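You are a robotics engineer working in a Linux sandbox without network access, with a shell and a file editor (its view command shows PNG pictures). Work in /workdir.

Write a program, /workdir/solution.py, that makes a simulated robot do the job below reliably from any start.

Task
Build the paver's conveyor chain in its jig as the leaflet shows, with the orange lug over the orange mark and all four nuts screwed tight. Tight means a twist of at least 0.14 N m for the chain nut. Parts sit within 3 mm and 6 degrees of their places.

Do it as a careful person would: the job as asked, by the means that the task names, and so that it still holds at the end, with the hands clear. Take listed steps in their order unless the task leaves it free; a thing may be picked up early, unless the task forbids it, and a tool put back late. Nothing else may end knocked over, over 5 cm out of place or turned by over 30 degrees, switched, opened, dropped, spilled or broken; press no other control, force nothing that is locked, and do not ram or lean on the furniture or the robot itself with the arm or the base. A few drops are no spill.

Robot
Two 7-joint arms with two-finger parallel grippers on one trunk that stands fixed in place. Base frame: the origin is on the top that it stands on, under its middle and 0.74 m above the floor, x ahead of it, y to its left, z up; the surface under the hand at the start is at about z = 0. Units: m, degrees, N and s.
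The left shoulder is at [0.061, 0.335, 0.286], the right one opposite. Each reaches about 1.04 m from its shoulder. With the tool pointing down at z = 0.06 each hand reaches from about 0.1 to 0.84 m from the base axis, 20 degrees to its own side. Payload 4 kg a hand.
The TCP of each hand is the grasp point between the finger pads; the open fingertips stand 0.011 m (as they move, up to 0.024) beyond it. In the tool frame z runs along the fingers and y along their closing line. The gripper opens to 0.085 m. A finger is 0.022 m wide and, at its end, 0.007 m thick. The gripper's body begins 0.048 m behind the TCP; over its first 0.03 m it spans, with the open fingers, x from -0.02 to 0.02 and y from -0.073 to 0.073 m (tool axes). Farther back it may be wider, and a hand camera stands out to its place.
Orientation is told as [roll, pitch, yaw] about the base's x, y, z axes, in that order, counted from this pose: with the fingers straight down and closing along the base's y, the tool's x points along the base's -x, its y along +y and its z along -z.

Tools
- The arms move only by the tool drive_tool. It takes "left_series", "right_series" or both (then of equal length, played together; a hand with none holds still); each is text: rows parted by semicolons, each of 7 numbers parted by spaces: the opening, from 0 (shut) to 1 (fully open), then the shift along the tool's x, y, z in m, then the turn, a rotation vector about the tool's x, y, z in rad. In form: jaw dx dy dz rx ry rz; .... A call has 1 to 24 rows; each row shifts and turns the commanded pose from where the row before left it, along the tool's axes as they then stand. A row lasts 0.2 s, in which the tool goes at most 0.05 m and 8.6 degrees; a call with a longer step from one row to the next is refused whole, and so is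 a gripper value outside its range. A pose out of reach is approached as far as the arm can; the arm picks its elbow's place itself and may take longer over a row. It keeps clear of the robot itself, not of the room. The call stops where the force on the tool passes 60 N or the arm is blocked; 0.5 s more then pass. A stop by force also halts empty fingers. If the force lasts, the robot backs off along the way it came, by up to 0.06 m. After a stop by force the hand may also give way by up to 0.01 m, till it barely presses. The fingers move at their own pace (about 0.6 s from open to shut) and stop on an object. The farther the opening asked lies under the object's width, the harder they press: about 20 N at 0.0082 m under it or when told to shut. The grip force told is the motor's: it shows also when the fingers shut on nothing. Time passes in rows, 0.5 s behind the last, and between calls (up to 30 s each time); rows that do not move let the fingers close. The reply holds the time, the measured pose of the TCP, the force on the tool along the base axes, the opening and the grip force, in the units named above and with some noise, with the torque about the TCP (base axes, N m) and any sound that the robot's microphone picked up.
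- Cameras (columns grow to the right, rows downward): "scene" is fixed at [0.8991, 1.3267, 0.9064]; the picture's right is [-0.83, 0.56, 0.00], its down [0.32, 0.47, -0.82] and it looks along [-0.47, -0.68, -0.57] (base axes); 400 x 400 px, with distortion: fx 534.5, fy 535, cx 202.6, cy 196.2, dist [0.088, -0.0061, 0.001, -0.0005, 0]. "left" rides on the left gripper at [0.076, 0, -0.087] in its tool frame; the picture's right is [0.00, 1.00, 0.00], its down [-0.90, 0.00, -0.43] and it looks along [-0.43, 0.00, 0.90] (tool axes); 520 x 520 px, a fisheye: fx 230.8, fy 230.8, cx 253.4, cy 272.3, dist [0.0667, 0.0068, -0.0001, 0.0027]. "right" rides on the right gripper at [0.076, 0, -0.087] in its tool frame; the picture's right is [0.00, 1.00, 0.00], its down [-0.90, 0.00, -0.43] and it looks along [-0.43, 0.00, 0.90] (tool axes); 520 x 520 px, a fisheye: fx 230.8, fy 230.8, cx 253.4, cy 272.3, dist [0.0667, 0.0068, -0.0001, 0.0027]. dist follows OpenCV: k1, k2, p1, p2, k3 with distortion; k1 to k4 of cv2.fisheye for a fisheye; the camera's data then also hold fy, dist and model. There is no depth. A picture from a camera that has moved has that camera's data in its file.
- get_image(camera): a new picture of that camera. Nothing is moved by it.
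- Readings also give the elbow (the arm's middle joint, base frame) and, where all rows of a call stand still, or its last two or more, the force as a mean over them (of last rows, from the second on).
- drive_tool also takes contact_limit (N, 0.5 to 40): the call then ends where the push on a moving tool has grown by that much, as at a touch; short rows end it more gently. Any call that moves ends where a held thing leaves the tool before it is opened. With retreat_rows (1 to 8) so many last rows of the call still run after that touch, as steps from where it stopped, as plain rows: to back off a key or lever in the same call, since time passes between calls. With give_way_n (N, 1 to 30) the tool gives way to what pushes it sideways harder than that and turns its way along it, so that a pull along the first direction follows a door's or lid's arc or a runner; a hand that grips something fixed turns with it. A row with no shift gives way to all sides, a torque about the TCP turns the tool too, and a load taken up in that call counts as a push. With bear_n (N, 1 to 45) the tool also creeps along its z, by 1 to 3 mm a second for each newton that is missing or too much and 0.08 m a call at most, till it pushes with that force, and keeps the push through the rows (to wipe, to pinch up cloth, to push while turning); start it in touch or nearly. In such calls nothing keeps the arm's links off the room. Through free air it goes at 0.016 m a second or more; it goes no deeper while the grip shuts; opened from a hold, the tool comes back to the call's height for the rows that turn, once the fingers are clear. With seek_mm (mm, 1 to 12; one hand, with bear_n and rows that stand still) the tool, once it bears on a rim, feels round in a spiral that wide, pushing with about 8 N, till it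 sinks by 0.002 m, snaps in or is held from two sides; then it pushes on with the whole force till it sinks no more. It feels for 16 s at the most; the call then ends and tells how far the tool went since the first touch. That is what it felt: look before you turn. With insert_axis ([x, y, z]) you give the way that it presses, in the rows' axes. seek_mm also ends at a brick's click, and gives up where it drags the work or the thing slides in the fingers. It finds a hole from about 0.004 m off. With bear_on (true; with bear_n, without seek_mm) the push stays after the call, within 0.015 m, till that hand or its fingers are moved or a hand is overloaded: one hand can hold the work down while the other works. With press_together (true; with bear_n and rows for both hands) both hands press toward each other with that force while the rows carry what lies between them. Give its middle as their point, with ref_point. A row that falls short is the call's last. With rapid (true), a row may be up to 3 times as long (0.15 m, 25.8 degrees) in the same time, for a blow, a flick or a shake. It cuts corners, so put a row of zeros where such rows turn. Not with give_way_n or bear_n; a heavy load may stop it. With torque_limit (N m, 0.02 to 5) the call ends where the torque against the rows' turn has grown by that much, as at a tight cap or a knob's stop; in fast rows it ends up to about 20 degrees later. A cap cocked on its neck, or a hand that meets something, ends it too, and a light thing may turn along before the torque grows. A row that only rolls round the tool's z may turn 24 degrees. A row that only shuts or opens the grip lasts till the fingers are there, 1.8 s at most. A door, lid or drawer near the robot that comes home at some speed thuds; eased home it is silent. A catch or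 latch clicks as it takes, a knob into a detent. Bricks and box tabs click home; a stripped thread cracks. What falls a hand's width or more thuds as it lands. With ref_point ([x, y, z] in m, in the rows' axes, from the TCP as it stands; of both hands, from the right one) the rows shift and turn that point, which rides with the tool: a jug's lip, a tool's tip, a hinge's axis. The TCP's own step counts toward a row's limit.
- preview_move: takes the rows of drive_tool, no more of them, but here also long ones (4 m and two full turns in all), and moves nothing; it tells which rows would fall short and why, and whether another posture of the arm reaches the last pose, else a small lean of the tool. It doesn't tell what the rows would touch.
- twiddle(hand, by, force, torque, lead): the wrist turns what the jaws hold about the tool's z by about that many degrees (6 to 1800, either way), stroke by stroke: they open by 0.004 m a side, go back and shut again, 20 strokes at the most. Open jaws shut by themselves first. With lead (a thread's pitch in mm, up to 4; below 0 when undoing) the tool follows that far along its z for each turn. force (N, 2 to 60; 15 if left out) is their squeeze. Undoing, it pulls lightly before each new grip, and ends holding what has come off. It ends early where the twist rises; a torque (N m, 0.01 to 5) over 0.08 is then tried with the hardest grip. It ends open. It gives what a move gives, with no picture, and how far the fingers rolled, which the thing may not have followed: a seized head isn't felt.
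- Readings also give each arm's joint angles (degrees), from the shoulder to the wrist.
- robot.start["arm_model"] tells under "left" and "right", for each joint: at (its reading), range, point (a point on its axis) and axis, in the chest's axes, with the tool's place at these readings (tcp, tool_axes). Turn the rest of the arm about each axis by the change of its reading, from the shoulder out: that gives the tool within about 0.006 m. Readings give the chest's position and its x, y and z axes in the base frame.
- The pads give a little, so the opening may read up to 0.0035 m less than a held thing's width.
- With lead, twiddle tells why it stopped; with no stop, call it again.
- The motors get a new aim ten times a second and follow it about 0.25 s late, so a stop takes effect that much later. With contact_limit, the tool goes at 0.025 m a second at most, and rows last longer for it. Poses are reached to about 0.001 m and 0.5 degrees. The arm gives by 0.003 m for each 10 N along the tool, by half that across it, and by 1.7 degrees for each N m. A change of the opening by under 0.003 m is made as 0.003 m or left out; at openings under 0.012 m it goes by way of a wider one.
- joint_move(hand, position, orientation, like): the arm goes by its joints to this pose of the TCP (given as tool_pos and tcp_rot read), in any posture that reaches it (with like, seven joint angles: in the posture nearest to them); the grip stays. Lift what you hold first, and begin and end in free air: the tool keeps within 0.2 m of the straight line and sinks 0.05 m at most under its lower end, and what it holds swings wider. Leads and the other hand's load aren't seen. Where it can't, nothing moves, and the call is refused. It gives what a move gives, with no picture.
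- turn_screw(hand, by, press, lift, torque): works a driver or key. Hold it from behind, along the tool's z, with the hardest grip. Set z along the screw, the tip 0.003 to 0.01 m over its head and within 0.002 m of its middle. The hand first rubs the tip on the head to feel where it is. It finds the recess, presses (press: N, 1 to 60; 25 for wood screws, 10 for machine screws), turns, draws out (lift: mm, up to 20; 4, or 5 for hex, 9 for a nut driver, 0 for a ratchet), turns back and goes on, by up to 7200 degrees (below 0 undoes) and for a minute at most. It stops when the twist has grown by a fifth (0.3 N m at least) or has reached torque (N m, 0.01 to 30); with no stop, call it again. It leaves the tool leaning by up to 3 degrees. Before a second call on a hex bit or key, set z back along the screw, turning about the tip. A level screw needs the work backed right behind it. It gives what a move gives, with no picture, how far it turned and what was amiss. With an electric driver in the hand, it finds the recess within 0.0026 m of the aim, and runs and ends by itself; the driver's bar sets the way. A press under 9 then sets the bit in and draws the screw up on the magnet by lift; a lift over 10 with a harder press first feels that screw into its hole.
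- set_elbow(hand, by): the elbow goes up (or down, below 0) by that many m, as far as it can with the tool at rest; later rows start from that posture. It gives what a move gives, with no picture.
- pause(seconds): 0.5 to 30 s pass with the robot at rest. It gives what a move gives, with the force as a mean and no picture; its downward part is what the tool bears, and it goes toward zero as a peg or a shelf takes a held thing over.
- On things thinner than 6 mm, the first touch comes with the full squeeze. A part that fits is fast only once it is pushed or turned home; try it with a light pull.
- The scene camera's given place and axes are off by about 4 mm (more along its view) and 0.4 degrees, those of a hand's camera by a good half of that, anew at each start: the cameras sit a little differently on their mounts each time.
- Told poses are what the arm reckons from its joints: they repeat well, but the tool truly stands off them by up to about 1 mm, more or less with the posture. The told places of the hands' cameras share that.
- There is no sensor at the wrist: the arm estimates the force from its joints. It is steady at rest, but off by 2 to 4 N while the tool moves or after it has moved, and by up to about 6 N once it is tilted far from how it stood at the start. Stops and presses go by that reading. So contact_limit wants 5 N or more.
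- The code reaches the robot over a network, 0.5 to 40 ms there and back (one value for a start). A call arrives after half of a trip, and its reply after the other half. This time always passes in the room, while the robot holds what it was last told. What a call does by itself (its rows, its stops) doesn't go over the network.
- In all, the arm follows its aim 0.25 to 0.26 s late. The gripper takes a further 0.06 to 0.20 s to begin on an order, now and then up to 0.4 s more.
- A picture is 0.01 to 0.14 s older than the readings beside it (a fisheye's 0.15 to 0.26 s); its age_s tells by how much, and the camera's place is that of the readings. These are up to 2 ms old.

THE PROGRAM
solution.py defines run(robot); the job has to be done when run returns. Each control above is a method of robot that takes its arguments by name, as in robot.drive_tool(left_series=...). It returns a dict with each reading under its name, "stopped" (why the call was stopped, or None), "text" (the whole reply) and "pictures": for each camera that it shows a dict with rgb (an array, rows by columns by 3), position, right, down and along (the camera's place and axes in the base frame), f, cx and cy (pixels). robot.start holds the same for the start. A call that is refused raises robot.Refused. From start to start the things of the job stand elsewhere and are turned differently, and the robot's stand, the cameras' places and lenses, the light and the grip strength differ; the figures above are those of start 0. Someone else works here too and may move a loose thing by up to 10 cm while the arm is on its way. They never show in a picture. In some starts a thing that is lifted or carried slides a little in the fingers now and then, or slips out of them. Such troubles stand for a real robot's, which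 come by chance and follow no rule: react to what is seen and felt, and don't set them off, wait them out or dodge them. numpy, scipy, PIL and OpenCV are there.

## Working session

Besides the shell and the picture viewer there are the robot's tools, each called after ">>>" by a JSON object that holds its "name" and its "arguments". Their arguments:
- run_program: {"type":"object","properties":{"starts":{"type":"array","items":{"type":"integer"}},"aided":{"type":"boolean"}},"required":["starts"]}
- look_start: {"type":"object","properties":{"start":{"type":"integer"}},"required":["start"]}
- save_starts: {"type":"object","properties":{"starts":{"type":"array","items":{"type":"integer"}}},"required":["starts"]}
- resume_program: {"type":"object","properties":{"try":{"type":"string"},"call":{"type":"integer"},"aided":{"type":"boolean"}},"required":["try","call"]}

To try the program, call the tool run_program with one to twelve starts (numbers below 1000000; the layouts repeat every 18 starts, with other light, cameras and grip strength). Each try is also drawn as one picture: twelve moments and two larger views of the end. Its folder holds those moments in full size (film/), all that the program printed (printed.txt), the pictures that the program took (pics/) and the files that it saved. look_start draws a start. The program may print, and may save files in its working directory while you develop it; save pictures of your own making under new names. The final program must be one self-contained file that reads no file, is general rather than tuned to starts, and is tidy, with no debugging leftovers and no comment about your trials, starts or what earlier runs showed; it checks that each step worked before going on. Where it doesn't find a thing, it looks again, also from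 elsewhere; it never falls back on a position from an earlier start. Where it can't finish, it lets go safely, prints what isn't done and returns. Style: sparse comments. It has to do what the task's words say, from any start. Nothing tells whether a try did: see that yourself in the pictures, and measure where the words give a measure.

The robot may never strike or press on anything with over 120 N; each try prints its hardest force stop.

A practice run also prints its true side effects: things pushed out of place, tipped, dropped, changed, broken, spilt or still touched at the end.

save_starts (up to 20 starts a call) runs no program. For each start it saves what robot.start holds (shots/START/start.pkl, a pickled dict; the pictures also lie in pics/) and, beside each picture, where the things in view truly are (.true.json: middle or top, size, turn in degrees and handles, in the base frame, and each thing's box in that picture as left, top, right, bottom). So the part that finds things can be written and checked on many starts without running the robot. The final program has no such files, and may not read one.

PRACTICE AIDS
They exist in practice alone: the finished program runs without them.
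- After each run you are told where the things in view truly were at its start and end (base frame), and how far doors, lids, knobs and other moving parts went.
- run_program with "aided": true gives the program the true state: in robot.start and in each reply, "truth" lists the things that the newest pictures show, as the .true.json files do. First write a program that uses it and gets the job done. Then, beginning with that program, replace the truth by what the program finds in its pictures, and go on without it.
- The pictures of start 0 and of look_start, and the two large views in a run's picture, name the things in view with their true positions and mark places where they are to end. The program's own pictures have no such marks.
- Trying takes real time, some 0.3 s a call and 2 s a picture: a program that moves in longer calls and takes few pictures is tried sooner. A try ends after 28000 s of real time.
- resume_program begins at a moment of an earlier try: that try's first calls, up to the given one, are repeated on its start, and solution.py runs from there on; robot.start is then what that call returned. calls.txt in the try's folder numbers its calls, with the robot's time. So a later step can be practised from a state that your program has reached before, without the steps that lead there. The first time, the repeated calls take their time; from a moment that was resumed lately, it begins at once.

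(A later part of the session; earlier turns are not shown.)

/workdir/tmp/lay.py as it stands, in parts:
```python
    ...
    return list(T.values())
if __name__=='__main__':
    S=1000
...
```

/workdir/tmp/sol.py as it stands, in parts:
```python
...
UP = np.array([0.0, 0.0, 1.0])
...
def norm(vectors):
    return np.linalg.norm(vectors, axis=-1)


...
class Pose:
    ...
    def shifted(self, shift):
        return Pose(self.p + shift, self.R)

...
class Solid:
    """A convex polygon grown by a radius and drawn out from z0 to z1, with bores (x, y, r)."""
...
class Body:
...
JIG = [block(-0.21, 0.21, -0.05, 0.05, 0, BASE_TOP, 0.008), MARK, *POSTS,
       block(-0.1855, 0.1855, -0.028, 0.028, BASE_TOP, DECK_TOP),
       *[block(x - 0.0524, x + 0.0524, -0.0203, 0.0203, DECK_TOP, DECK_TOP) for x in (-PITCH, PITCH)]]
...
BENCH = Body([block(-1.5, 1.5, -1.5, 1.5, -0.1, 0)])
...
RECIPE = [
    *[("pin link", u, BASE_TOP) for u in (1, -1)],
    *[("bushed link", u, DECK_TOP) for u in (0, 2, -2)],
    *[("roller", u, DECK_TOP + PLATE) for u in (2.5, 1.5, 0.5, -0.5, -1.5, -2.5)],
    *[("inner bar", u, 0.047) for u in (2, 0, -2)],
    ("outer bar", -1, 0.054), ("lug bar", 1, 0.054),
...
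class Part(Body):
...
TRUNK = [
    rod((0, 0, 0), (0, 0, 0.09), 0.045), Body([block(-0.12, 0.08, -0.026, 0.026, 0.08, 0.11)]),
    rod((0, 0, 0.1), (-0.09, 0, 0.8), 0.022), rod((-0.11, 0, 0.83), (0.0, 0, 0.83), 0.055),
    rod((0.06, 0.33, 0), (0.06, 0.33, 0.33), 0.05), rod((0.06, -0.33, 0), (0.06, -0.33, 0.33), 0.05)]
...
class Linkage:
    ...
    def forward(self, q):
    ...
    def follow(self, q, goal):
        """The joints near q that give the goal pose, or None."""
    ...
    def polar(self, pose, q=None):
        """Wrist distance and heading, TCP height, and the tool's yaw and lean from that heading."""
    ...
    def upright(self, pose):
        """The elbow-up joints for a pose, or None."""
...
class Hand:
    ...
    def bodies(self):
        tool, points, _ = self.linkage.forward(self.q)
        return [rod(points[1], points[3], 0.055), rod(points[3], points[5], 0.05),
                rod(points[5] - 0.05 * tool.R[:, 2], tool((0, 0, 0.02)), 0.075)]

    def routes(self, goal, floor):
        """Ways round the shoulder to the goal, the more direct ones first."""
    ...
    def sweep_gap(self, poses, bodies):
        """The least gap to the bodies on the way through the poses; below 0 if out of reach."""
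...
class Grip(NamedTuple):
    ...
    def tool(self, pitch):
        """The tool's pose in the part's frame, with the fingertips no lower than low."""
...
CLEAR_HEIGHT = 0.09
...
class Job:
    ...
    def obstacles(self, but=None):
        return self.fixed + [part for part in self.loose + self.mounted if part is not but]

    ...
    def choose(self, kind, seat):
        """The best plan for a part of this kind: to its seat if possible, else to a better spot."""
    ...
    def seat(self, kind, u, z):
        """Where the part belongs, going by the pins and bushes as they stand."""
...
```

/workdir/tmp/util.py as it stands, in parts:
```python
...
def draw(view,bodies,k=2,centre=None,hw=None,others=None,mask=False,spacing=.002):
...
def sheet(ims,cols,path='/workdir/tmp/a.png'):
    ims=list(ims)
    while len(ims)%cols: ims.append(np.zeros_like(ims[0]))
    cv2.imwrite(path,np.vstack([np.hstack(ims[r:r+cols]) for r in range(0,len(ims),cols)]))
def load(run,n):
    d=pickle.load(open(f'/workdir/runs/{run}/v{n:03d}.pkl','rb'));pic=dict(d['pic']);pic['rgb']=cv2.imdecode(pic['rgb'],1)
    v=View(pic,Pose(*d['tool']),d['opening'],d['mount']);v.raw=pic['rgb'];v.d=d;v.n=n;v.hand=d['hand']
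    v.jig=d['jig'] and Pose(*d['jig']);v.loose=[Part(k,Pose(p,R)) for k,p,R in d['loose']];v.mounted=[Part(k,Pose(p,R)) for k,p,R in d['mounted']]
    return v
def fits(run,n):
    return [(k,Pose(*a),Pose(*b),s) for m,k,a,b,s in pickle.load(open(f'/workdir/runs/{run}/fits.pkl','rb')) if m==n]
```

>>> {"name": "run_program", "arguments": {"starts": [18,20,21,24,25,26,27,28,29,32]}}

```text
start 18: the program ran to its end; ended at 365 s after 266 calls; force stops 0; side effects: none; picture: runs/012_start18/film.png
truly, at the start (base frame, m): pin link middle [0.56, 0.402, 0.032], turned 119.0 degrees; pin link middle [0.615, 0.535, 0.032], turned -86.0 degrees; bushed link middle [0.369, 0.089, 0.019], turned 22.0 degrees; inner side bar middle [0.251, 0.291, 0.016], turned -42.0 degrees; bushed link middle [0.27, 0.552, 0.019], turned 42.0 degrees; inner side bar middle [0.184, 0.241, 0.016], turned -45.0 degrees; bushed link middle [0.332, 0.413, 0.019], turned 152.0 degrees; inner side bar middle [0.138, 0.195, 0.016], turned -45.0 degrees; chain roller middle [0.001, 0.213, 0.013], turned 45.0 degrees; chain roller middle [0.129, 0.001, 0.013], turned 19.0 degrees; chain roller middle [0.298, 0.021, 0.013], turned -134.0 degrees; chain roller middle [0.2, -0.187, 0.013], turned 131.0 degrees; chain roller middle [0.201, -0.078, 0.013], turned -173.0 degrees; chain roller middle [0.175, 0.037, 0.013], turned -49.0 degrees; outer side bar middle [0.091, 0.148, 0.016], turned -45.0 degrees; slat lug bar middle [0.037, 0.093, 0.016], turned -45.0 degrees
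truly, at the end (base frame, m): pin link middle [0.306, 0.171, 0.042], turned 45.0 degrees; pin link middle [0.396, 0.261, 0.042], turned -135.0 degrees; bushed link middle [0.351, 0.216, 0.035], turned 45.0 degrees; inner side bar middle [0.251, 0.291, 0.016], turned -42.0 degrees; bushed link middle [0.44, 0.306, 0.035], turned 46.0 degrees; inner side bar middle [0.184, 0.241, 0.016], turned -45.0 degrees; bushed link middle [0.261, 0.126, 0.035], turned 44.0 degrees; inner side bar middle [0.138, 0.195, 0.016], turned -45.0 degrees; chain roller middle [0.001, 0.213, 0.013], turned 45.0 degrees; chain roller middle [0.284, 0.149, 0.035], turned 61.0 degrees; chain roller middle [0.418, 0.283, 0.035], turned -92.0 degrees; chain roller middle [0.463, 0.329, 0.035], turned -159.0 degrees; chain roller middle [0.374, 0.239, 0.035], turned -114.0 degrees; chain roller middle [0.329, 0.194, 0.035], turned -16.0 degrees; outer side bar middle [0.091, 0.148, 0.016], turned -45.0 degrees; slat lug bar middle [0.037, 0.093, 0.016], turned -45.0 degrees
Trying again: lifting the pin link was stopped: stopped in row 3 (left hand): the held thing left the tool; the commanded pose is now the measured one.
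Trying again: there is no way to the roller.
Trying again: there is no way to the roller.
Trying again: there is no way to the roller.
Trying again: there is no way to the roller.
Trying again: there is no way to the roller.
Trying again: there is no way to the roller.
Trying again: there is no way to the roller.
Trying again: there is no way to the roller.
not done: the roller could not be fitted

start 20: the program ran to its end; ended at 1102 s after 433 calls; force stops 0; side effects: none; picture: runs/012_start20/film.png
truly, at the start (base frame, m): pin link middle [0.356, 0.557, 0.032], turned -127.0 degrees; pin link middle [0.338, 0.364, 0.032], turned 14.0 degrees; bushed link middle [0.233, 0.432, 0.019], turned 57.0 degrees; inner side bar middle [0.231, 0.288, 0.016], turned -45.0 degrees; bushed link middle [0.606, 0.498, 0.019], turned 136.0 degrees; inner side bar middle [0.184, 0.241, 0.016], turned -45.0 degrees; bushed link middle [0.466, 0.179, 0.019], turned 43.0 degrees; inner side bar middle [0.131, 0.187, 0.016], turned -44.0 degrees; chain roller middle [0.11, 0.027, 0.013], turned -119.0 degrees; chain roller middle [0.327, 0.045, 0.013], turned -11.0 degrees; chain roller middle [0.19, -0.032, 0.013], turned -124.0 degrees; chain roller middle [0.397, 0.127, 0.013], turned 41.0 degrees; chain roller middle [0.076, -0.089, 0.013], turned -55.0 degrees; chain roller middle [0.365, -0.077, 0.013], turned 138.0 degrees; outer side bar middle [0.091, 0.148, 0.016], turned -45.0 degrees; slat lug bar middle [0.037, 0.093, 0.016], turned -45.0 degrees
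truly, at the end (base frame, m): pin link middle [0.394, 0.261, 0.042], turned -135.0 degrees; pin link middle [0.305, 0.171, 0.042], turned 45.0 degrees; bushed link middle [0.261, 0.126, 0.035], turned 45.0 degrees; inner side bar middle [0.44, 0.305, 0.05], turned 45.0 degrees; bushed link middle [0.44, 0.306, 0.035], turned 45.0 degrees; inner side bar middle [0.35, 0.216, 0.05], turned 45.0 degrees; bushed link middle [0.35, 0.216, 0.035], turned 45.0 degrees; inner side bar middle [0.261, 0.126, 0.05], turned 44.0 degrees; chain roller middle [0.239, 0.104, 0.035], turned -87.0 degrees; chain roller middle [0.462, 0.328, 0.035], turned 35.0 degrees; chain roller middle [0.328, 0.194, 0.035], turned 35.0 degrees; chain roller middle [0.284, 0.148, 0.035], turned 121.0 degrees; outer side bar middle [0.306, 0.171, 0.057], turned 45.0 degrees; slat lug bar middle [0.387, 0.269, 0.057], turned -135.0 degrees; chain nut middle [0.417, 0.283, 0.065], turned 166.0 degrees; chain nut middle [0.372, 0.238, 0.065], turned -58.0 degrees
Trying again: no nut is within reach.
Trying again: no nut is within reach.
Trying again: no nut is within reach.
Trying again: no nut is within reach.
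Trying again: no nut is within reach.
Trying again: no nut is within reach.
Trying again: no nut is within reach.
Trying again: no nut is within reach.
not done: the nut could not be fitted

start 21: the program ran to its end; ended at 283 s after 239 calls; force stops 0; side effects: none; picture: runs/012_start21/film.png
truly, at the start (base frame, m): pin link middle [0.413, 0.625, 0.032], turned 74.0 degrees; pin link middle [0.721, 0.364, 0.032], turned 74.0 degrees; bushed link middle [0.286, 0.383, 0.019], turned -65.0 degrees; inner side bar middle [0.231, 0.288, 0.016], turned -45.0 degrees; bushed link middle [0.566, 0.486, 0.019], turned -114.0 degrees; inner side bar middle [0.196, 0.237, 0.016], turned -46.0 degrees; bushed link middle [0.286, 0.525, 0.019], turned 131.0 degrees; inner side bar middle [0.122, 0.193, 0.016], turned -45.0 degrees; chain roller middle [0.328, 0.053, 0.013], turned -73.0 degrees; chain roller middle [0.273, -0.019, 0.013], turned 22.0 degrees; chain roller middle [0.47, 0.228, 0.013], turned 132.0 degrees; chain roller middle [0.116, -0.038, 0.013], turned -130.0 degrees; chain roller middle [0.249, -0.104, 0.013], turned -95.0 degrees; chain roller middle [0.095, 0.021, 0.013], turned -111.0 degrees; outer side bar middle [0.095, 0.136, 0.016], turned -47.0 degrees; slat lug bar middle [0.037, 0.093, 0.016], turned -45.0 degrees
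truly, at the end (base frame, m): pin link middle [0.306, 0.171, 0.042], turned 45.0 degrees; pin link middle [0.396, 0.261, 0.042], turned 45.0 degrees; bushed link middle [0.304, 0.415, 0.014], turned -25.0 degrees; inner side bar middle [0.231, 0.288, 0.016], turned -45.0 degrees; bushed link middle [0.351, 0.216, 0.035], turned -135.0 degrees; inner side bar middle [0.196, 0.237, 0.016], turned -46.0 degrees; bushed link middle [0.44, 0.306, 0.035], turned 46.0 degrees; inner side bar middle [0.122, 0.193, 0.016], turned -45.0 degrees; chain roller middle [0.328, 0.053, 0.013], turned -73.0 degrees; chain roller middle [0.273, -0.019, 0.013], turned 22.0 degrees; chain roller middle [0.47, 0.228, 0.013], turned 132.0 degrees; chain roller middle [0.116, -0.038, 0.013], turned -130.0 degrees; chain roller middle [0.249, -0.104, 0.013], turned -95.0 degrees; chain roller middle [0.095, 0.021, 0.013], turned -111.0 degrees; outer side bar middle [0.095, 0.136, 0.016], turned -47.0 degrees; slat lug bar middle [0.037, 0.093, 0.016], turned -45.0 degrees
Trying again: lifting the bushed link was stopped: stopped in row 3 (left hand): the held thing left the tool; the commanded pose is now the measured one.
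Trying again: lifting the bushed link was stopped: stopped in row 3 (left hand): the held thing left the tool; the commanded pose is now the measured one.
Trying again: no bushed link is to be seen.
not done: the right arm finds no way to its rest

start 24: the program ran to its end; ended at 380 s after 262 calls; force stops 0; side effects: none; picture: runs/012_start24/film.png
truly, at the start (base frame, m): pin link middle [0.471, 0.487, 0.032], turned 124.0 degrees; pin link middle [0.572, 0.548, 0.032], turned 179.0 degrees; bushed link middle [0.34, 0.422, 0.019], turned 19.0 degrees; inner side bar middle [0.231, 0.288, 0.016], turned -45.0 degrees; bushed link middle [0.207, 0.443, 0.019], turned -144.0 degrees; inner side bar middle [0.194, 0.233, 0.016], turned -46.0 degrees; bushed link middle [0.378, 0.581, 0.019], turned -77.0 degrees; inner side bar middle [0.138, 0.195, 0.016], turned -45.0 degrees; chain roller middle [0.429, 0.171, 0.013], turned 155.0 degrees; chain roller middle [0.3, 0.021, 0.013], turned -12.0 degrees; chain roller middle [0.22, -0.142, 0.013], turned -131.0 degrees; chain roller middle [0.186, 0.01, 0.013], turned -13.0 degrees; chain roller middle [0.402, 0.12, 0.013], turned -134.0 degrees; outer side bar middle [0.091, 0.148, 0.016], turned -45.0 degrees; slat lug bar middle [0.037, 0.093, 0.016], turned -45.0 degrees; chain nut middle [0.149, 0.343, 0.005], turned 76.0 degrees
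truly, at the end (base frame, m): pin link middle [0.396, 0.261, 0.042], turned 45.0 degrees; pin link middle [0.305, 0.171, 0.042], turned 45.0 degrees; bushed link middle [0.44, 0.306, 0.035], turned 45.0 degrees; inner side bar middle [0.231, 0.288, 0.016], turned -45.0 degrees; bushed link middle [0.261, 0.126, 0.035], turned 44.0 degrees; inner side bar middle [0.194, 0.233, 0.016], turned -46.0 degrees; bushed link middle [0.351, 0.215, 0.035], turned -135.0 degrees; inner side bar middle [0.138, 0.195, 0.016], turned -45.0 degrees; chain roller middle [0.284, 0.149, 0.035], turned 92.0 degrees; chain roller middle [0.373, 0.238, 0.035], turned 22.0 degrees; chain roller middle [0.328, 0.192, 0.035], turned -85.0 degrees; chain roller middle [-0.069, 0.152, 0.013], turned 119.0 degrees; chain roller middle [0.418, 0.283, 0.035], turned 46.0 degrees; chain roller middle [0.463, 0.328, 0.035], turned -103.0 degrees; outer side bar middle [0.091, 0.148, 0.016], turned -45.0 degrees; slat lug bar middle [0.037, 0.093, 0.016], turned -45.0 degrees
Trying again: fitting the pin link was stopped: stopped in row 8 (left hand): the force on the tool changed by as much as was asked; the commanded pose now lies on the row's line, as far along as the tool got.
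Trying again: there is no way to the roller.
Trying again: there is no way to the roller.
Trying again: there is no way to the roller.
Trying again: there is no way to the roller.
Trying again: there is no way to the roller.
Trying again: there is no way to the roller.
Trying again: there is no way to the roller.
Trying again: there is no way to the roller.
not done: the roller could not be fitted

start 25: the program ran to its end; ended at 287 s after 250 calls; force stops 0; side effects: chain bushed is still touched; picture: runs/012_start25/film.png
truly, at the start (base frame, m): pin link middle [0.364, 0.583, 0.032], turned 71.0 degrees; pin link middle [0.616, 0.519, 0.032], turned -33.0 degrees; bushed link middle [0.252, 0.401, 0.019], turned 117.0 degrees; inner side bar middle [0.246, 0.301, 0.016], turned -46.0 degrees; bushed link middle [0.379, 0.437, 0.019], turned -41.0 degrees; inner side bar middle [0.185, 0.241, 0.016], turned -45.0 degrees; bushed link middle [0.569, 0.372, 0.019], turned -53.0 degrees; inner side bar middle [0.138, 0.194, 0.016], turned -45.0 degrees; chain roller middle [0.344, 0.311, 0.013], turned -80.0 degrees; chain roller middle [0.028, -0.084, 0.013], turned 53.0 degrees; chain roller middle [0.318, 0.071, 0.013], turned -16.0 degrees; chain roller middle [0.314, -0.114, 0.013], turned 12.0 degrees; chain roller middle [0.243, -0.02, 0.013], turned -127.0 degrees; chain roller middle [0.389, 0.127, 0.013], turned -93.0 degrees; outer side bar middle [0.091, 0.148, 0.016], turned -45.0 degrees; slat lug bar middle [0.037, 0.093, 0.016], turned -45.0 degrees
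truly, at the end (base frame, m): pin link middle [0.396, 0.261, 0.042], turned 45.0 degrees; pin link middle [0.306, 0.17, 0.042], turned -135.0 degrees; bushed link middle [0.445, 0.311, 0.109], turned 49.0 degrees; inner side bar middle [0.246, 0.301, 0.016], turned -46.0 degrees; bushed link middle [0.351, 0.216, 0.035], turned -135.0 degrees; inner side bar middle [0.185, 0.241, 0.016], turned -45.0 degrees; bushed link middle [0.671, 0.438, 0.014], turned -84.0 degrees; inner side bar middle [0.138, 0.194, 0.016], turned -45.0 degrees; chain roller middle [0.344, 0.311, 0.013], turned -80.0 degrees; chain roller middle [0.028, -0.084, 0.013], turned 53.0 degrees; chain roller middle [0.318, 0.071, 0.013], turned -16.0 degrees; chain roller middle [0.243, -0.02, 0.013], turned -127.0 degrees; chain roller middle [0.389, 0.127, 0.013], turned -93.0 degrees; outer side bar middle [0.091, 0.148, 0.016], turned -45.0 degrees; slat lug bar middle [0.037, 0.093, 0.016], turned -45.0 degrees; chain nut middle [0.514, 0.452, 0.005], turned 26.0 degrees
Trying again: the left arm was stopped on its way: stopped in row 1 (left hand): the held thing left the tool; the commanded pose is now the measured one.
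Trying again: fitting the bushed link was stopped: stopped in row 13 (right hand): the force on the tool changed by as much as was asked; the commanded pose now lies on the row's line, as far along as the tool got.
Trying again: fitting the bushed link was stopped: stopped in row 12 (right hand): the force on the tool changed by as much as was asked; the commanded pose now lies on the row's line, as far along as the tool got.
Trying again: fitting the bushed link was stopped: stopped in row 10 (right hand): the force on the tool changed by as much as was asked; the commanded pose now lies on the row's line, as far along as the tool got.
Trying again: fitting the bushed link was stopped: stopped in row 12 (right hand): the force on the tool changed by as much as was asked; the commanded pose now lies on the row's line, as far along as the tool got.
Trying again: fitting the bushed link was stopped: stopped in row 11 (right hand): the force on the tool changed by as much as was asked; the commanded pose now lies on the row's line, as far along as the tool got.
Trying again: the right arm was stopped on its way: fell short.
Trying again: fitting the bushed link was stopped: stopped in row 11 (right hand): the force on the tool changed by as much as was asked; the commanded pose now lies on the row's line, as far along as the tool got.
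not done: the bushed link could not be fitted

start 26: the program ran to its end; ended at 437 s after 339 calls; force stops 0; side effects: none; picture: runs/012_start26/film.png
truly, at the start (base frame, m): pin link middle [0.568, 0.323, 0.032], turned -128.0 degrees; pin link middle [0.526, 0.504, 0.032], turned -54.0 degrees; bushed link middle [0.421, 0.609, 0.019], turned -78.0 degrees; inner side bar middle [0.231, 0.288, 0.016], turned -45.0 degrees; bushed link middle [0.317, 0.348, 0.019], turned 46.0 degrees; inner side bar middle [0.175, 0.234, 0.016], turned -45.0 degrees; bushed link middle [0.244, 0.513, 0.019], turned 42.0 degrees; inner side bar middle [0.138, 0.195, 0.016], turned -45.0 degrees; chain roller middle [0.152, 0.356, 0.013], turned 96.0 degrees; chain roller middle [0.292, 0.002, 0.013], turned -106.0 degrees; chain roller middle [0.169, -0.083, 0.013], turned 112.0 degrees; chain roller middle [0.167, 0.025, 0.013], turned 110.0 degrees; chain roller middle [0.375, -0.127, 0.013], turned -138.0 degrees; chain roller middle [0.093, -0.009, 0.013], turned 47.0 degrees; outer side bar middle [0.107, 0.148, 0.016], turned -44.0 degrees; slat lug bar middle [0.037, 0.093, 0.016], turned -45.0 degrees
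truly, at the end (base frame, m): pin link middle [0.396, 0.261, 0.042], turned -135.0 degrees; pin link middle [0.306, 0.171, 0.042], turned -136.0 degrees; bushed link middle [0.351, 0.216, 0.035], turned -135.0 degrees; inner side bar middle [0.231, 0.288, 0.016], turned -45.0 degrees; bushed link middle [0.44, 0.305, 0.035], turned 46.0 degrees; inner side bar middle [0.175, 0.234, 0.016], turned -45.0 degrees; bushed link middle [0.26, 0.126, 0.035], turned -135.0 degrees; inner side bar middle [0.138, 0.195, 0.016], turned -45.0 degrees; chain roller middle [0.329, 0.194, 0.035], turned 139.0 degrees; chain roller middle [0.419, 0.283, 0.035], turned -103.0 degrees; chain roller middle [0.463, 0.328, 0.035], turned -172.0 degrees; chain roller middle [0.393, 0.101, 0.016], turned -135.0 degrees; chain roller middle [0.374, 0.238, 0.035], turned -139.0 degrees; chain roller middle [0.093, -0.009, 0.013], turned 47.0 degrees; outer side bar middle [0.107, 0.148, 0.016], turned -44.0 degrees; slat lug bar middle [0.037, 0.093, 0.016], turned -45.0 degrees
Trying again: lifting the pin link was stopped: stopped in row 3 (left hand): the held thing left the tool; the commanded pose is now the measured one.
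Trying again: lifting the bushed link was stopped: stopped in row 3 (left hand): the held thing left the tool; the commanded pose is now the measured one.
Trying again: the left arm was stopped on its way: stopped in row 8 (left hand): the held thing left the tool; the commanded pose is now the measured one.
Trying again: no roller is within reach.
not done: the right arm finds no way to its rest

start 27: the program ran to its end; ended at 422 s after 299 calls; force stops 0; side effects: none; picture: runs/012_start27/film.png
truly, at the start (base frame, m): pin link middle [0.359, 0.593, 0.032], turned -148.0 degrees; pin link middle [0.63, 0.584, 0.032], turned 69.0 degrees; bushed link middle [0.29, 0.414, 0.019], turned -109.0 degrees; inner side bar middle [0.219, 0.292, 0.016], turned -46.0 degrees; bushed link middle [0.711, 0.397, 0.019], turned 83.0 degrees; inner side bar middle [0.185, 0.241, 0.016], turned -45.0 degrees; bushed link middle [0.408, 0.454, 0.019], turned -36.0 degrees; inner side bar middle [0.138, 0.194, 0.016], turned -45.0 degrees; chain roller middle [0.184, 0.451, 0.013], turned 154.0 degrees; chain roller middle [0.18, 0.009, 0.013], turned 175.0 degrees; chain roller middle [0.166, -0.085, 0.013], turned -18.0 degrees; chain roller middle [0.08, -0.097, 0.013], turned -2.0 degrees; chain roller middle [0.283, -0.049, 0.013], turned 168.0 degrees; chain roller middle [0.355, -0.18, 0.013], turned 125.0 degrees; outer side bar middle [0.094, 0.152, 0.016], turned -44.0 degrees; slat lug bar middle [0.037, 0.093, 0.016], turned -45.0 degrees
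truly, at the end (base frame, m): pin link middle [0.305, 0.171, 0.042], turned -135.0 degrees; pin link middle [0.395, 0.26, 0.042], turned 45.0 degrees; bushed link middle [0.26, 0.126, 0.035], turned -135.0 degrees; inner side bar middle [0.219, 0.292, 0.016], turned -46.0 degrees; bushed link middle [0.349, 0.215, 0.035], turned 44.0 degrees; inner side bar middle [0.185, 0.241, 0.016], turned -45.0 degrees; bushed link middle [0.44, 0.306, 0.035], turned -134.0 degrees; inner side bar middle [0.441, 0.306, 0.05], turned 46.0 degrees; chain roller middle [0.237, 0.103, 0.035], turned 46.0 degrees; chain roller middle [0.419, 0.283, 0.035], turned -127.0 degrees; chain roller middle [0.372, 0.237, 0.035], turned 40.0 degrees; chain roller middle [0.283, 0.148, 0.035], turned 73.0 degrees; chain roller middle [0.462, 0.328, 0.035], turned -134.0 degrees; chain roller middle [0.326, 0.193, 0.035], turned 158.0 degrees; outer side bar middle [0.094, 0.152, 0.016], turned -44.0 degrees; slat lug bar middle [0.037, 0.093, 0.016], turned -45.0 degrees
Trying again: there is no way to the inner bar.
Trying again: there is no way to the inner bar.
Trying again: there is no way to the inner bar.
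Trying again: there is no way to the inner bar.
Trying again: there is no way to the inner bar.
Trying again: there is no way to the inner bar.
Trying again: there is no way to the inner bar.
Trying again: there is no way to the inner bar.
not done: the inner bar could not be fitted

start 28: the program ran to its end; ended at 481 s after 350 calls; force stops 0; side effects: none; picture: runs/012_start28/film.png
truly, at the start (base frame, m): pin link middle [0.573, 0.576, 0.032], turned -98.0 degrees; pin link middle [0.608, 0.437, 0.032], turned -99.0 degrees; bushed link middle [0.253, 0.471, 0.019], turned -122.0 degrees; inner side bar middle [0.225, 0.283, 0.016], turned -44.0 degrees; bushed link middle [0.326, 0.402, 0.019], turned -104.0 degrees; inner side bar middle [0.185, 0.241, 0.016], turned -45.0 degrees; bushed link middle [0.433, 0.492, 0.019], turned -34.0 degrees; inner side bar middle [0.138, 0.194, 0.016], turned -45.0 degrees; chain roller middle [0.209, -0.05, 0.013], turned -104.0 degrees; chain roller middle [0.319, 0.053, 0.013], turned 37.0 degrees; chain roller middle [0.049, 0.228, 0.013], turned -50.0 degrees; chain roller middle [0.162, 0.04, 0.013], turned 43.0 degrees; chain roller middle [0.276, -0.083, 0.013], turned 132.0 degrees; chain roller middle [0.084, -0.082, 0.013], turned -36.0 degrees; outer side bar middle [0.091, 0.148, 0.016], turned -45.0 degrees; slat lug bar middle [0.036, 0.094, 0.016], turned -47.0 degrees
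truly, at the end (base frame, m): pin link middle [0.395, 0.26, 0.042], turned -135.0 degrees; pin link middle [0.306, 0.171, 0.042], turned -135.0 degrees; bushed link middle [0.261, 0.126, 0.035], turned -135.0 degrees; inner side bar middle [0.351, 0.215, 0.05], turned 45.0 degrees; bushed link middle [0.351, 0.215, 0.035], turned -135.0 degrees; inner side bar middle [0.261, 0.126, 0.05], turned -135.0 degrees; bushed link middle [0.44, 0.305, 0.035], turned -134.0 degrees; inner side bar middle [0.44, 0.305, 0.05], turned 46.0 degrees; chain roller middle [0.328, 0.193, 0.035], turned -55.0 degrees; chain roller middle [0.462, 0.328, 0.035], turned 83.0 degrees; chain roller middle [0.238, 0.103, 0.035], turned -7.0 degrees; chain roller middle [0.418, 0.282, 0.035], turned 106.0 degrees; chain roller middle [0.373, 0.237, 0.035], turned 176.0 degrees; chain roller middle [0.284, 0.148, 0.035], turned 52.0 degrees; outer side bar middle [0.306, 0.171, 0.057], turned 45.0 degrees; slat lug bar middle [0.036, 0.094, 0.016], turned -47.0 degrees
Trying again: fitting the roller was stopped: stopped in row 7 (left hand): the force on the tool changed by as much as was asked; the commanded pose now lies on the row's line, as far along as the tool got.
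Trying again: there is no way to the lug bar.
Trying again: there is no way to the lug bar.
Trying again: there is no way to the lug bar.
Trying again: there is no way to the lug bar.
Trying again: there is no way to the lug bar.
Trying again: there is no way to the lug bar.
Trying again: there is no way to the lug bar.
Trying again: there is no way to the lug bar.
not done: the lug bar could not be fitted

start 29: the program ran to its end; ended at 1339 s after 461 calls; force stops 0; side effects: none; picture: runs/012_start29/film.png
truly, at the start (base frame, m): pin link middle [0.483, 0.563, 0.032], turned -44.0 degrees; pin link middle [0.276, 0.466, 0.032], turned -140.0 degrees; bushed link middle [0.657, 0.314, 0.019], turned 86.0 degrees; inner side bar middle [0.231, 0.288, 0.016], turned -45.0 degrees; bushed link middle [0.303, 0.362, 0.019], turned -67.0 degrees; inner side bar middle [0.185, 0.241, 0.016], turned -45.0 degrees; bushed link middle [0.589, 0.595, 0.019], turned -177.0 degrees; inner side bar middle [0.138, 0.194, 0.016], turned -45.0 degrees; chain roller middle [0.377, 0.109, 0.013], turned -106.0 degrees; chain roller middle [0.241, -0.099, 0.013], turned -46.0 degrees; chain roller middle [0.129, -0.074, 0.013], turned -131.0 degrees; chain roller middle [0.213, -0.038, 0.013], turned 36.0 degrees; chain roller middle [0.472, 0.173, 0.013], turned 75.0 degrees; chain roller middle [0.287, -0.019, 0.013], turned -138.0 degrees; outer side bar middle [0.091, 0.148, 0.016], turned -45.0 degrees; slat lug bar middle [0.037, 0.093, 0.016], turned -45.0 degrees
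truly, at the end (base frame, m): pin link middle [0.394, 0.26, 0.042], turned -135.0 degrees; pin link middle [0.305, 0.171, 0.042], turned -135.0 degrees; bushed link middle [0.35, 0.216, 0.035], turned 45.0 degrees; inner side bar middle [0.44, 0.305, 0.05], turned 44.0 degrees; bushed link middle [0.26, 0.126, 0.035], turned -135.0 degrees; inner side bar middle [0.26, 0.126, 0.05], turned 45.0 degrees; bushed link middle [0.44, 0.305, 0.035], turned -136.0 degrees; inner side bar middle [0.35, 0.215, 0.05], turned 45.0 degrees; chain roller middle [0.237, 0.104, 0.035], turned -123.0 degrees; chain roller middle [0.327, 0.193, 0.035], turned -4.0 degrees; chain roller middle [0.417, 0.283, 0.035], turned -57.0 degrees; chain roller middle [0.372, 0.239, 0.035], turned 94.0 degrees; chain roller middle [0.283, 0.149, 0.035], turned 57.0 degrees; chain roller middle [0.463, 0.328, 0.035], turned -83.0 degrees; outer side bar middle [0.305, 0.171, 0.057], turned -135.0 degrees; slat lug bar middle [0.387, 0.268, 0.057], turned -135.0 degrees

start 32: the program ran to its end; ended at 201 s after 155 calls; force stops 0; side effects: none; picture: runs/012_start32/film.png
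truly, at the start (base frame, m): pin link middle [0.477, 0.447, 0.032], turned -51.0 degrees; pin link middle [0.718, 0.347, 0.032], turned -169.0 degrees; bushed link middle [0.391, 0.425, 0.019], turned -24.0 degrees; inner side bar middle [0.231, 0.288, 0.016], turned -45.0 degrees; bushed link middle [0.465, 0.634, 0.019], turned -103.0 degrees; inner side bar middle [0.192, 0.247, 0.016], turned -46.0 degrees; bushed link middle [0.184, 0.436, 0.019], turned 137.0 degrees; inner side bar middle [0.146, 0.188, 0.016], turned -44.0 degrees; chain roller middle [0.287, -0.107, 0.013], turned 102.0 degrees; chain roller middle [0.186, -0.026, 0.013], turned -79.0 degrees; chain roller middle [0.31, 0.032, 0.013], turned -153.0 degrees; chain roller middle [0.123, 0.039, 0.013], turned -76.0 degrees; chain roller middle [0.413, 0.127, 0.013], turned -28.0 degrees; chain roller middle [0.272, -0.027, 0.013], turned -90.0 degrees; outer side bar middle [0.091, 0.148, 0.016], turned -45.0 degrees; slat lug bar middle [0.037, 0.093, 0.016], turned -45.0 degrees
truly, at the end (base frame, m): pin link middle [0.396, 0.261, 0.042], turned -135.0 degrees; pin link middle [0.305, 0.171, 0.042], turned 45.0 degrees; bushed link middle [0.44, 0.306, 0.035], turned 45.0 degrees; inner side bar middle [0.231, 0.288, 0.016], turned -45.0 degrees; bushed link middle [0.35, 0.216, 0.035], turned -136.0 degrees; inner side bar middle [0.192, 0.247, 0.016], turned -46.0 degrees; bushed link middle [0.184, 0.436, 0.019], turned 137.0 degrees; inner side bar middle [0.146, 0.188, 0.016], turned -44.0 degrees; chain roller middle [0.287, -0.107, 0.013], turned 102.0 degrees; chain roller middle [0.186, -0.026, 0.013], turned -79.0 degrees; chain roller middle [0.31, 0.032, 0.013], turned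 -153.0 degrees; chain roller middle [0.123, 0.039, 0.013], turned -76.0 degrees; chain roller middle [0.413, 0.127, 0.013], turned -28.0 degrees; chain roller middle [0.272, -0.027, 0.013], turned -90.0 degrees; outer side bar middle [0.091, 0.148, 0.016], turned -45.0 degrees; slat lug bar middle [0.037, 0.093, 0.016], turned -45.0 degrees
Trying again: there is no way to the bushed link.
Trying again: there is no way to the bushed link.
Trying again: there is no way to the bushed link.
Trying again: there is no way to the bushed link.
Trying again: there is no way to the bushed link.
Trying again: there is no way to the bushed link.
Trying again: there is no way to the bushed link.
Trying again: there is no way to the bushed link.
not done: the bushed link could not be fitted
```

```bash
cd /workdir && cat >> tmp/util.py <<'P'
class FakeRobot:
    class Refused(Exception):pass
    def __init__(s,start):s.start=start
def job_at(run,step=None,view=None):
    """A Job as it stood at a step's start (hands at their aims, joints from the last views)."""
    import glob
    SS=pickle.load(open(f'/workdir/runs/{run}/states.pkl','rb'));S=SS[max(SS) if step is None else step]
    st=dict(pickle.load(open('/workdir/shots/0/start.pkl','rb')));st.update(S['start'])
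    j=Job(FakeRobot(st));j.jig=Pose(*S['jig']);j.fixed=TRUNK+[Body([Solid(*x) for x in b],Pose(*p)) for b,p in S['fixed']];j.rack=j.fixed[-1]
    j.loose=[Part(k,Pose(p,R)) for k,p,R in S['loose']];j.mounted=[Part(k,Pose(p,R)) for k,p,R in S['mounted']]
    j.busy=[h for h in j.hands if h.name in S['busy']];j.S=S
    ds=[pickle.load(open(f,'rb')) for f in sorted(glob.glob(f'/workdir/runs/{run}/v*.pkl'))]
    for h in j.hands:
        h.mount_error,a,h.opening=S['hands'][h.name];h.aim=h.pose=Pose(*a)
        q=[d['q'] for d in ds if d['hand']==h.name and d['call']<=S['call']][-1]
        q1=h.linkage.follow(q,h.aim) if norm(h.linkage.forward(q)[0].p-h.aim.p)<.05 else None
        h.q=h.linkage.upright(h.aim) if q1 is None else q1
    return j
P
cat > tmp/t8.py <<'P'
from util import *
for s in (18,24,27,28,32):
    j=job_at(f'012_start{s}');k,u,z=RECIPE[j.S['step']];plan=j.choose(k,j.seat(k,u,z));h=plan.hand
    above=(plan.source@plan.grip.tool(plan.pitch)).shifted((CLEAR_HEIGHT-plan.part.pose.p[2])*UP);h.opening=plan.grip.opening
    print(s,k,h.name,plan.part.pose.p,'pitch',plan.pitch,'cost',plan.cost,'polar',h.linkage.polar(above),'from',h.linkage.polar(h.aim,h.q),np.degrees(h.q),[x.name for x in j.busy],'upr',np.degrees(h.linkage.upright(above)))
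    o=[x for x in j.hands if x is not h][0];bodies=j.obstacles()+o.bodies()+[BENCH]
    print('   ',[round(h.sweep_gap(r,bodies),3) for r in h.routes(above,min(h.aim.p[2],above.p[2]))])
print(np.degrees(h.linkage.limits))
P
cd tmp; python t8.py; for s in 18 24 27 28 32; do tail -4 ../runs/012_start$s/dbg.txt | head -2 | cut -c1-150; tail -3 ../runs/012_start$s/calls.txt | tr '\n' ';'; echo; done
```

```text
18 roller right [0.   0.21 0.  ] pitch 0 cost 0.683954962149474 polar [  0.54  96.24   0.12 206.05   0.    -0.  ] from [  0.26 -10.02   0.5  300.02   0.     0.  ] [-10.14  -4.95   0.18  75.54   0.01 109.44 120.3 ] ['left'] upr [96.08 41.89  0.   81.11  0.   57.01 26.2 ]
    [np.float64(-0.076), np.float64(-0.031), np.float64(-0.073), np.float64(-0.037), np.float64(-0.073), np.float64(-0.038), np.float64(-0.063), np.float64(-0.028)]
24 roller left [-0.07  0.15  0.  ] pitch -10 cost 0.8876677835978904 polar [   0.27 -131.14    0.12  157.7     0.07    0.16] from [  0.29 -39.26   0.11 263.86   0.    -0.  ] [ 51.59  16.98  15.41 131.74  -8.07  32.06 -74.54] ['left'] upr [132.6   14.43   2.09 134.     5.12  40.82  18.79]
    [np.float64(-0.036), np.float64(-0.026), np.float64(-0.032), np.float64(-0.026), np.float64(-0.031), np.float64(-0.027), np.float64(-0.03), np.float64(-0.034)]
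27 inner bar right [0.22 0.29 0.01] pitch 0 cost 0.9562630977118154 polar [  0.64  75.56   0.11 237.31   0.     0.  ] from [  0.26 -10.05   0.5  300.05   0.    -0.  ] [-10.16  -4.99   0.17  75.62  -0.02 109.37 120.33] ['left'] upr [75.43 54.83 -0.01 54.56  0.   70.61 57.44]
    [np.float64(-0.043), np.float64(-0.043), np.float64(-0.064), np.float64(-0.064), np.float64(-0.069), np.float64(-0.069), np.float64(-0.071), np.float64(-0.071)]
28 lug bar right [0.04 0.1  0.01] pitch 0 cost 1.8921300694093819 polar [  0.46  95.02   0.11 217.89  -0.     0.  ] from [  0.26 -10.     0.5  299.99   0.    -0.  ] [-10.11  -5.     0.16  75.62   0.01 109.36 120.27] ['left'] upr [ 94.86  32.89  -0.   100.36   0.    46.76  38.05]
    [np.float64(0.005), np.float64(-0.031), np.float64(0.005), np.float64(-0.031), np.float64(0.012), np.float64(-0.027), np.float64(0.022), np.float64(-0.018)]
32 bushed link right [0.18 0.44 0.  ] pitch 30 cost 1.864460860718916 polar [  0.7   70.02   0.12 246.83   0.48  -0.21] from [  0.26 -10.07   0.5  300.05   0.     0.  ] [-10.19  -4.96   0.18  75.56  -0.03 109.42 120.31] ['left'] upr [ 66.48  69.16 -14.75  31.66 -14.63  67.95  70.63]
    [np.float64(-0.05), np.float64(-0.012), np.float64(-0.06), np.float64(-0.006), np.float64(-0.088), np.float64(-0.042), -1.0, -1.0]
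[[-175.  175.]
 [-126.  126.]
 [-175.  175.]
 [   2.  145.]
 [-175.  175.]
 [-117.  117.]
 [-175.  175.]]
 364.8     NO WAY right [0.   0.21 0.12]
 364.8   TROUBLE in fetch : there is no way to the roller
264 359.1 s get_image;265 360.3 s preview_move;266 364.8 s drive_tool;
 379.8     NO WAY left [-0.07  0.15  0.12]
 379.8   TROUBLE in fetch : there is no way to the roller
260 379.0 s drive_tool;261 379.8 s drive_tool;262 379.8 s get_image;
 422.5     NO WAY right [0.22 0.29 0.11]
 422.5   TROUBLE in fetch : there is no way to the inner bar
297 419.1 s get_image;298 419.6 s preview_move;299 422.5 s drive_tool;
 481.3     NO WAY right [0.02 0.13 0.11]
 481.3   TROUBLE in fetch : there is no way to the lug bar
348 476.3 s get_image;349 477.6 s preview_move;350 481.3 s drive_tool;
 201.3     NO WAY right [0.19 0.43 0.12]
 201.3   TROUBLE in fetch : there is no way to the bushed link
153 196.8 s preview_move;154 200.5 s drive_tool;155 201.3 s set_elbow;
```

```bash
cd /workdir && n=$(grep -n "STEP 3" runs/012_start25/dbg.txt | cut -d: -f1); sed -n "$n,\$p" runs/012_start25/dbg.txt | cut -c1-170 | sed -n 1,62p; grep calib runs/012_start25/dbg.txt
```

```text
 159.3 STEP 3 bushed link 2 0.016 call 132
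 159.3  plan left [569.38 372.35   0.  ] cost 0.9 pitch 0 yaw 45 
 163.1   look 28 left [569.4 372.4 114.5] w 49.6
 163.1      fit bushed link [569.38 372.35   0.  ] [ 0.16 -0.26  0.  ] [ 0.   -0.   -0.17] 0.74
 163.1      fit nut [514.75 453.17  -0.  ] [ 0.29 -1.94 -0.  ] [-0.    0.    0.71] 0.72
 167.8     drive 6 z 24.5 miss [-0.49 -0.03  0.3 ] [ 0.2  -0.1   0.13] F [0.8 0.  0. ] w 49.6 
 168.8     jaws 0 w 36.0 30.2 F [-0.3  0.2  0.9]
 169.9     drive 3 z 114.5 miss [-0.38  0.15  0.6 ] [ 0.14 -0.02 -0.05] F [ 0.5  0.8 -0.7] w 11.6 
 170.3     drive 10 z 114.8 miss [115.73  11.55   0.2 ] [ 0.    0.   81.52] F [ 0.2  0.9 -0.7] w 0.0 stopped in row 1 (left hand): the held thing left the tool; the comma
 170.3   TROUBLE in travel : the left arm was stopped on its way: stopped in row 1 (left hand): the held thing left the tool; the commanded pose is now the measured one
 170.3   TROUBLE in mount : the left arm was stopped on its way: stopped in row 1 (left hand): the held thing left the tool; the commanded pose is now the measured one
 171.4     jaws 0.05 w 50.4 0.1 F [ 0.3  1.  -0.5]
 171.4  hunt [0.57 0.37 0.12]
 174.1   look 29 left [568.6 372.9 170.8] w 50.4
 174.1  search -> missing {'bushed link': 1}
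 178.6   look 30 left [569.  373.  170.5] w 50.4
 178.6  search -> missing {'bushed link': 1}
 183.3   look 31 left [568.5 373.1 170.9] w 50.4
 183.3  search -> missing {'bushed link': 1}
 191.6   look 32 left [304.8 216.  219.6] w 50.4
 194.8   look 33 left [139.8  83.2 219.8] w 50.4
 197.4   look 34 left [285.4 -93.3 219.5] w 50.4
 200.9   look 35 left [468.4 197.5 219. ] w 50.4
 204.8   look 36 left [594.4 405.8 218.3] w 50.4
 208.8   look 37 left [453.7 586.2 218. ] w 50.4
 211.5   look 38 left [266.9 503.7 218. ] w 50.4
 211.5  search -> missing {'bushed link': 1}
 223.8   look 39 right [137.3 103.5 219.4] w 85.3
 226.1   look 40 right [170.1 -83.5 219.5] w 85.3
 227.5     drive 3 z 220.0 miss [ 0.88 -0.42 -1.  ] [-0.14 -0.    0.1 ] F [-2.5  0.4  0.3] w 85.3 
 228.2   look 41 right [ 251.3 -139.1  219.2] w 85.3
 228.2  search -> missing {'bushed link': 1}
 228.2  plan right [253.64 401.34   0.  ] cost 1.3 pitch 20 yaw -135 
 233.0   look 42 right [255.1 400.7 116. ] w 50.0
 233.0      fit bushed link [253.64 401.34   0.  ] [-0.47 -1.28  0.  ] [ 0.   -0.   -0.88] 0.86
 233.0      fit nut [308.04 513.31  -0.  ] [-1.33 -0.14 -0.  ] [ 0. -0.  0.] 0.91
 233.0  search -> missing {'bushed link': 1}
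 237.9     drive 6 z 26.9 miss [ 1.18 -0.19 -1.47] [ 0.08 -0.17 -0.12] F [-1.1 -1.1 -0.4] w 50.0 
 239.5     jaws 0 w 36.0 30.1 F [-0.6 -1.6 -0.6]
 240.8     drive 3 z 116.9 miss [ 0.11 -0.67 -1.97] [ 0.    0.   -0.14] F [ 0.1 -0.6 -3.3] w 36.0 
 243.8   look 43 right [431.3 252.5 114.2] w 36.0
 243.8      fit bushed link [432.59 253.58  88.91] [ 0.4  -0.44 -0.28] [-0.2  -0.18  0.05] 0.82
 243.8      fit jig [351.46 216.92  -0.04] [-2.03  0.11  0.48] [-0.   -0.   -0.07] 0.74
 243.8      fit pin link [395.68 260.39  10.44] [-0.07 -0.01  0.  ] [ 0.   -0.   -0.02] 0.73
 244.8     drive 2 z 115.2 miss [ 1.2  -0.35 -1.35] [-0.19  0.07  0.2 ] F [-1.1 -2.9 -1.8] w 36.0 
 249.1     drive 15 z 42.0 miss [-0.2  -0.45 27.19] [-0.05  0.07 -0.27] F [-0.8 -2.6 -0.9] w 36.0 stopped in row 13 (right hand): the force on the tool changed by as much
 249.1   TROUBLE in mount : fitting the bushed link was stopped: stopped in row 13 (right hand): the force on the tool changed by as much as was asked; the commanded pose
 249.8     drive 1 z 115.8 miss [ 1.3  -1.8  -1.89] [-0.21  0.07 -0.13] F [-1.3 -2.3 -4.2] w 36.0 
 251.5     drive 2 z 115.6 miss [1.33 1.43 1.73] [0.01 0.13 0.11] F [-0.2  0.1 -3.3] w 36.0 
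 252.2   look 44 right [431.6 254.6 116.8] w 36.0
 252.2      fit bushed link [432.27 255.73  91.23] [-0.13  0.01  0.26] [-0.1   3.34 -0.33] 0.83
 252.2      fit jig [349.95 215.57   0.44] [0.1  0.25 0.36] [-0.    0.   -0.02] 0.75
 252.2      fit pin link [395.55 260.56  10.8 ] [-0.   -0.04 -0.  ] [0. 0. 0.] 0.79
 253.2     drive 2 z 116.1 miss [0.45 0.95 0.95] [ 0.12 -0.24  0.37] F [-0.3 -1.5 -3.6] w 36.0 
 256.9     drive 15 z 42.1 miss [-0.75 -0.65 39.85] [-0.02 -0.1   0.27] F [-1.4 -1.3 -1.1] w 36.0 stopped in row 12 (right hand): the force on the tool changed by as much
 256.9   TROUBLE in mount : fitting the bushed link was stopped: stopped in row 12 (right hand): the force on the tool changed by as much as was asked; the commanded pose
 257.6     drive 1 z 118.1 miss [ 1.2  -0.3  -2.75] [-0.07  0.07 -0.  ] F [ 1.8 -1.5 -4.2] w 36.0 
 258.6     drive 2 z 115.3 miss [-0.21  0.8   1.05] [ 0.05 -0.17 -0.21] F [ 1.1 -1.5 -2.6] w 36.0 
 259.4   look 45 right [432.3 255.  116.1] w 36.0
 259.4      fit bushed link [432.16 255.12  90.75] [0.74 0.01 0.27] [ 0.12 -2.67 -0.17] 0.65
 259.4      fit jig [349.84 215.81   0.8 ] [ 0.01 -0.22  0.12] [ 0.   -0.    0.03] 0.73
 259.4      fit pin link [395.72 260.41  10.92] [-0.05 -0.08 -0.  ] [ 0.   -0.   -0.02] 0.64
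  23.6 calib 4 [ 2.16  1.46  1.78 -4.33 -2.94 -3.38] [350.1  215.78   0.  ] 44.92 0.85
  55.2 calib 4 [ 1.08  1.11 -2.69  1.05 -0.13 -3.29] [351.07 216.72  -0.  ] 45.06 0.8
```

```bash
cd /workdir && cat > tmp/show.py <<'P'
from util import *
def show(run,ns,k=2.5,hw=130,centre=None,cols=3):
    ims=[]
    for n in ns:
        v=load(run,n);F=fits(run,n);B=[Body(JIG,b) if kd=='jig' else Part(kd,b) for kd,a,b,s in F]
        c=centre if centre is not None else v.tool((0.02,0,0.04))
        im=draw(v,B,k,c,hw);cv2.putText(im,str(n),(5,25),0,.8,(0,255,255),2);ims.append(im)
    sheet(ims,min(cols,len(ims)))
if __name__=='__main__': show(sys.argv[1],[int(a) for a in sys.argv[2:]],k=2,hw=130)
P
cd tmp; python show.py 012_start25 43 44 45; n=$(grep -n "look 45" ../runs/012_start25/dbg.txt | cut -d: -f1); sed -n "$n,\$p" ../runs/012_start25/dbg.txt | grep -v "TROUBLE\|fit pin" | cut -c1-130 | sed -n 4,34p
```

```text
 260.4     drive 2 z 115.7 miss [0.28 1.44 0.4 ] [-0.15  0.01 -0.06] F [-1.  -0.2 -4. ] w 36.0 
 263.5     drive 15 z 42.0 miss [-0.82 -0.06 43.09] [-0.01  0.01 -0.13] F [-0.7 -0.2 -0.7] w 36.0 stopped in row 10 (right hand): 
 264.2     drive 1 z 115.8 miss [ 1.   -0.8  -2.48] [-0.35  0.07 -0.07] F [-1.4 -2.  -5.4] w 36.0 
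 265.1     drive 2 z 115.1 miss [0.22 0.16 0.81] [ 0.53  0.27 -0.02] F [ 0.7 -1.2 -4.1] w 36.0 
 265.8   look 46 right [432.6 254.2 115.7] w 36.0
 265.8      fit bushed link [432.56 254.83  90.61] [ 1.83  0.71 -0.04] [ 0.07 -2.87  0.11] 0.33
 265.8      fit jig [350.   215.67   0.92] [ 0.05  0.28 -0.53] [-0.    0.   -0.06] 0.71
 266.9     drive 2 z 115.4 miss [0.61 0.61 0.44] [0.11 0.08 0.18] F [-1.7  0.1 -4.3] w 36.0 
 270.4     drive 15 z 41.6 miss [ 1.41  0.61 40.34] [ 0.25 -0.06  0.08] F [ 1.2 -1.5 -1.4] w 36.0 stopped in row 12 (right hand): 
 271.9     drive 1 z 117.5 miss [-2.5  -0.1   0.03] [-0.01  0.14  0.14] F [ 1.2 -1.9 -2.8] w 36.0 
 273.5     drive 2 z 115.2 miss [ 0.32 -0.15 -0.67] [-0.24  0.16  0.18] F [-0.7 -0.1 -5.3] w 36.0 
 274.2   look 47 right [432.3 254.4 114.7] w 36.0
 274.2      fit bushed link [432.4  253.87  89.53] [-1.06 -0.68 -0.02] [-0.04 -0.45 -3.43] 0.33
 274.2      fit jig [349.84 215.9    0.39] [ 0.02 -0.15  0.17] [-0.   -0.   -0.04] 0.71
 275.4     drive 2 z 114.9 miss [-0.33  0.1  -0.65] [ 0.01 -0.25 -0.13] F [-2.1 -2.5 -4.3] w 36.0 
 278.8     drive 15 z 41.7 miss [ 1.27  0.9  42.86] [ 0.39 -0.58 -0.53] F [ 1.8  1.9 -2.3] w 36.0 stopped in row 11 (right hand): 
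 279.5     drive 1 z 118.2 miss [-1.5 -2.4 -3.4] [-0.57  0.86  0.52] F [-0.8  0.4 -2.8] w 36.0 fell short
 280.4     drive 2 z 115.2 miss [0.78 1.64 3.62] [ 0.1  -0.45 -0.06] F [ 1.4  0.5 -3.4] w 36.0 fell short
 281.1     drive 1 z 115.2 miss [-0.72  0.14 -0.28] [ 0.11  0.03 -0.1 ] F [ 1.1 -0.6 -2.2] w 36.0 
 281.8   look 48 right [434.  252.9 115. ] w 36.0
 281.8      fit bushed link [434.48 253.88  89.82] [1.   0.39 0.35] [ 0.05 -1.94 -0.36] 0.37
 281.8      fit jig [349.96 215.81   0.57] [-0.01 -0.02 -0.19] [-0.   -0.    0.09] 0.72
 283.0     drive 2 z 115.0 miss [ 0.34  1.11 -0.34] [ 0.    0.11 -0.12] F [-0.8 -1.6 -3.7] w 36.0 
 286.4     drive 15 z 41.2 miss [ 1.14  0.31 43.01] [ 0.44 -0.14 -0.38] F [-0.2  0.2 -1.9] w 36.0 stopped in row 11 (right hand): 
 287.1     drive 1 z 119.6 miss [-1.5  -1.6  -2.78] [-0.86  0.38  0.47] F [ 1.3 -0.8 -5.1] w 36.0 
 287.1 END real 379
```

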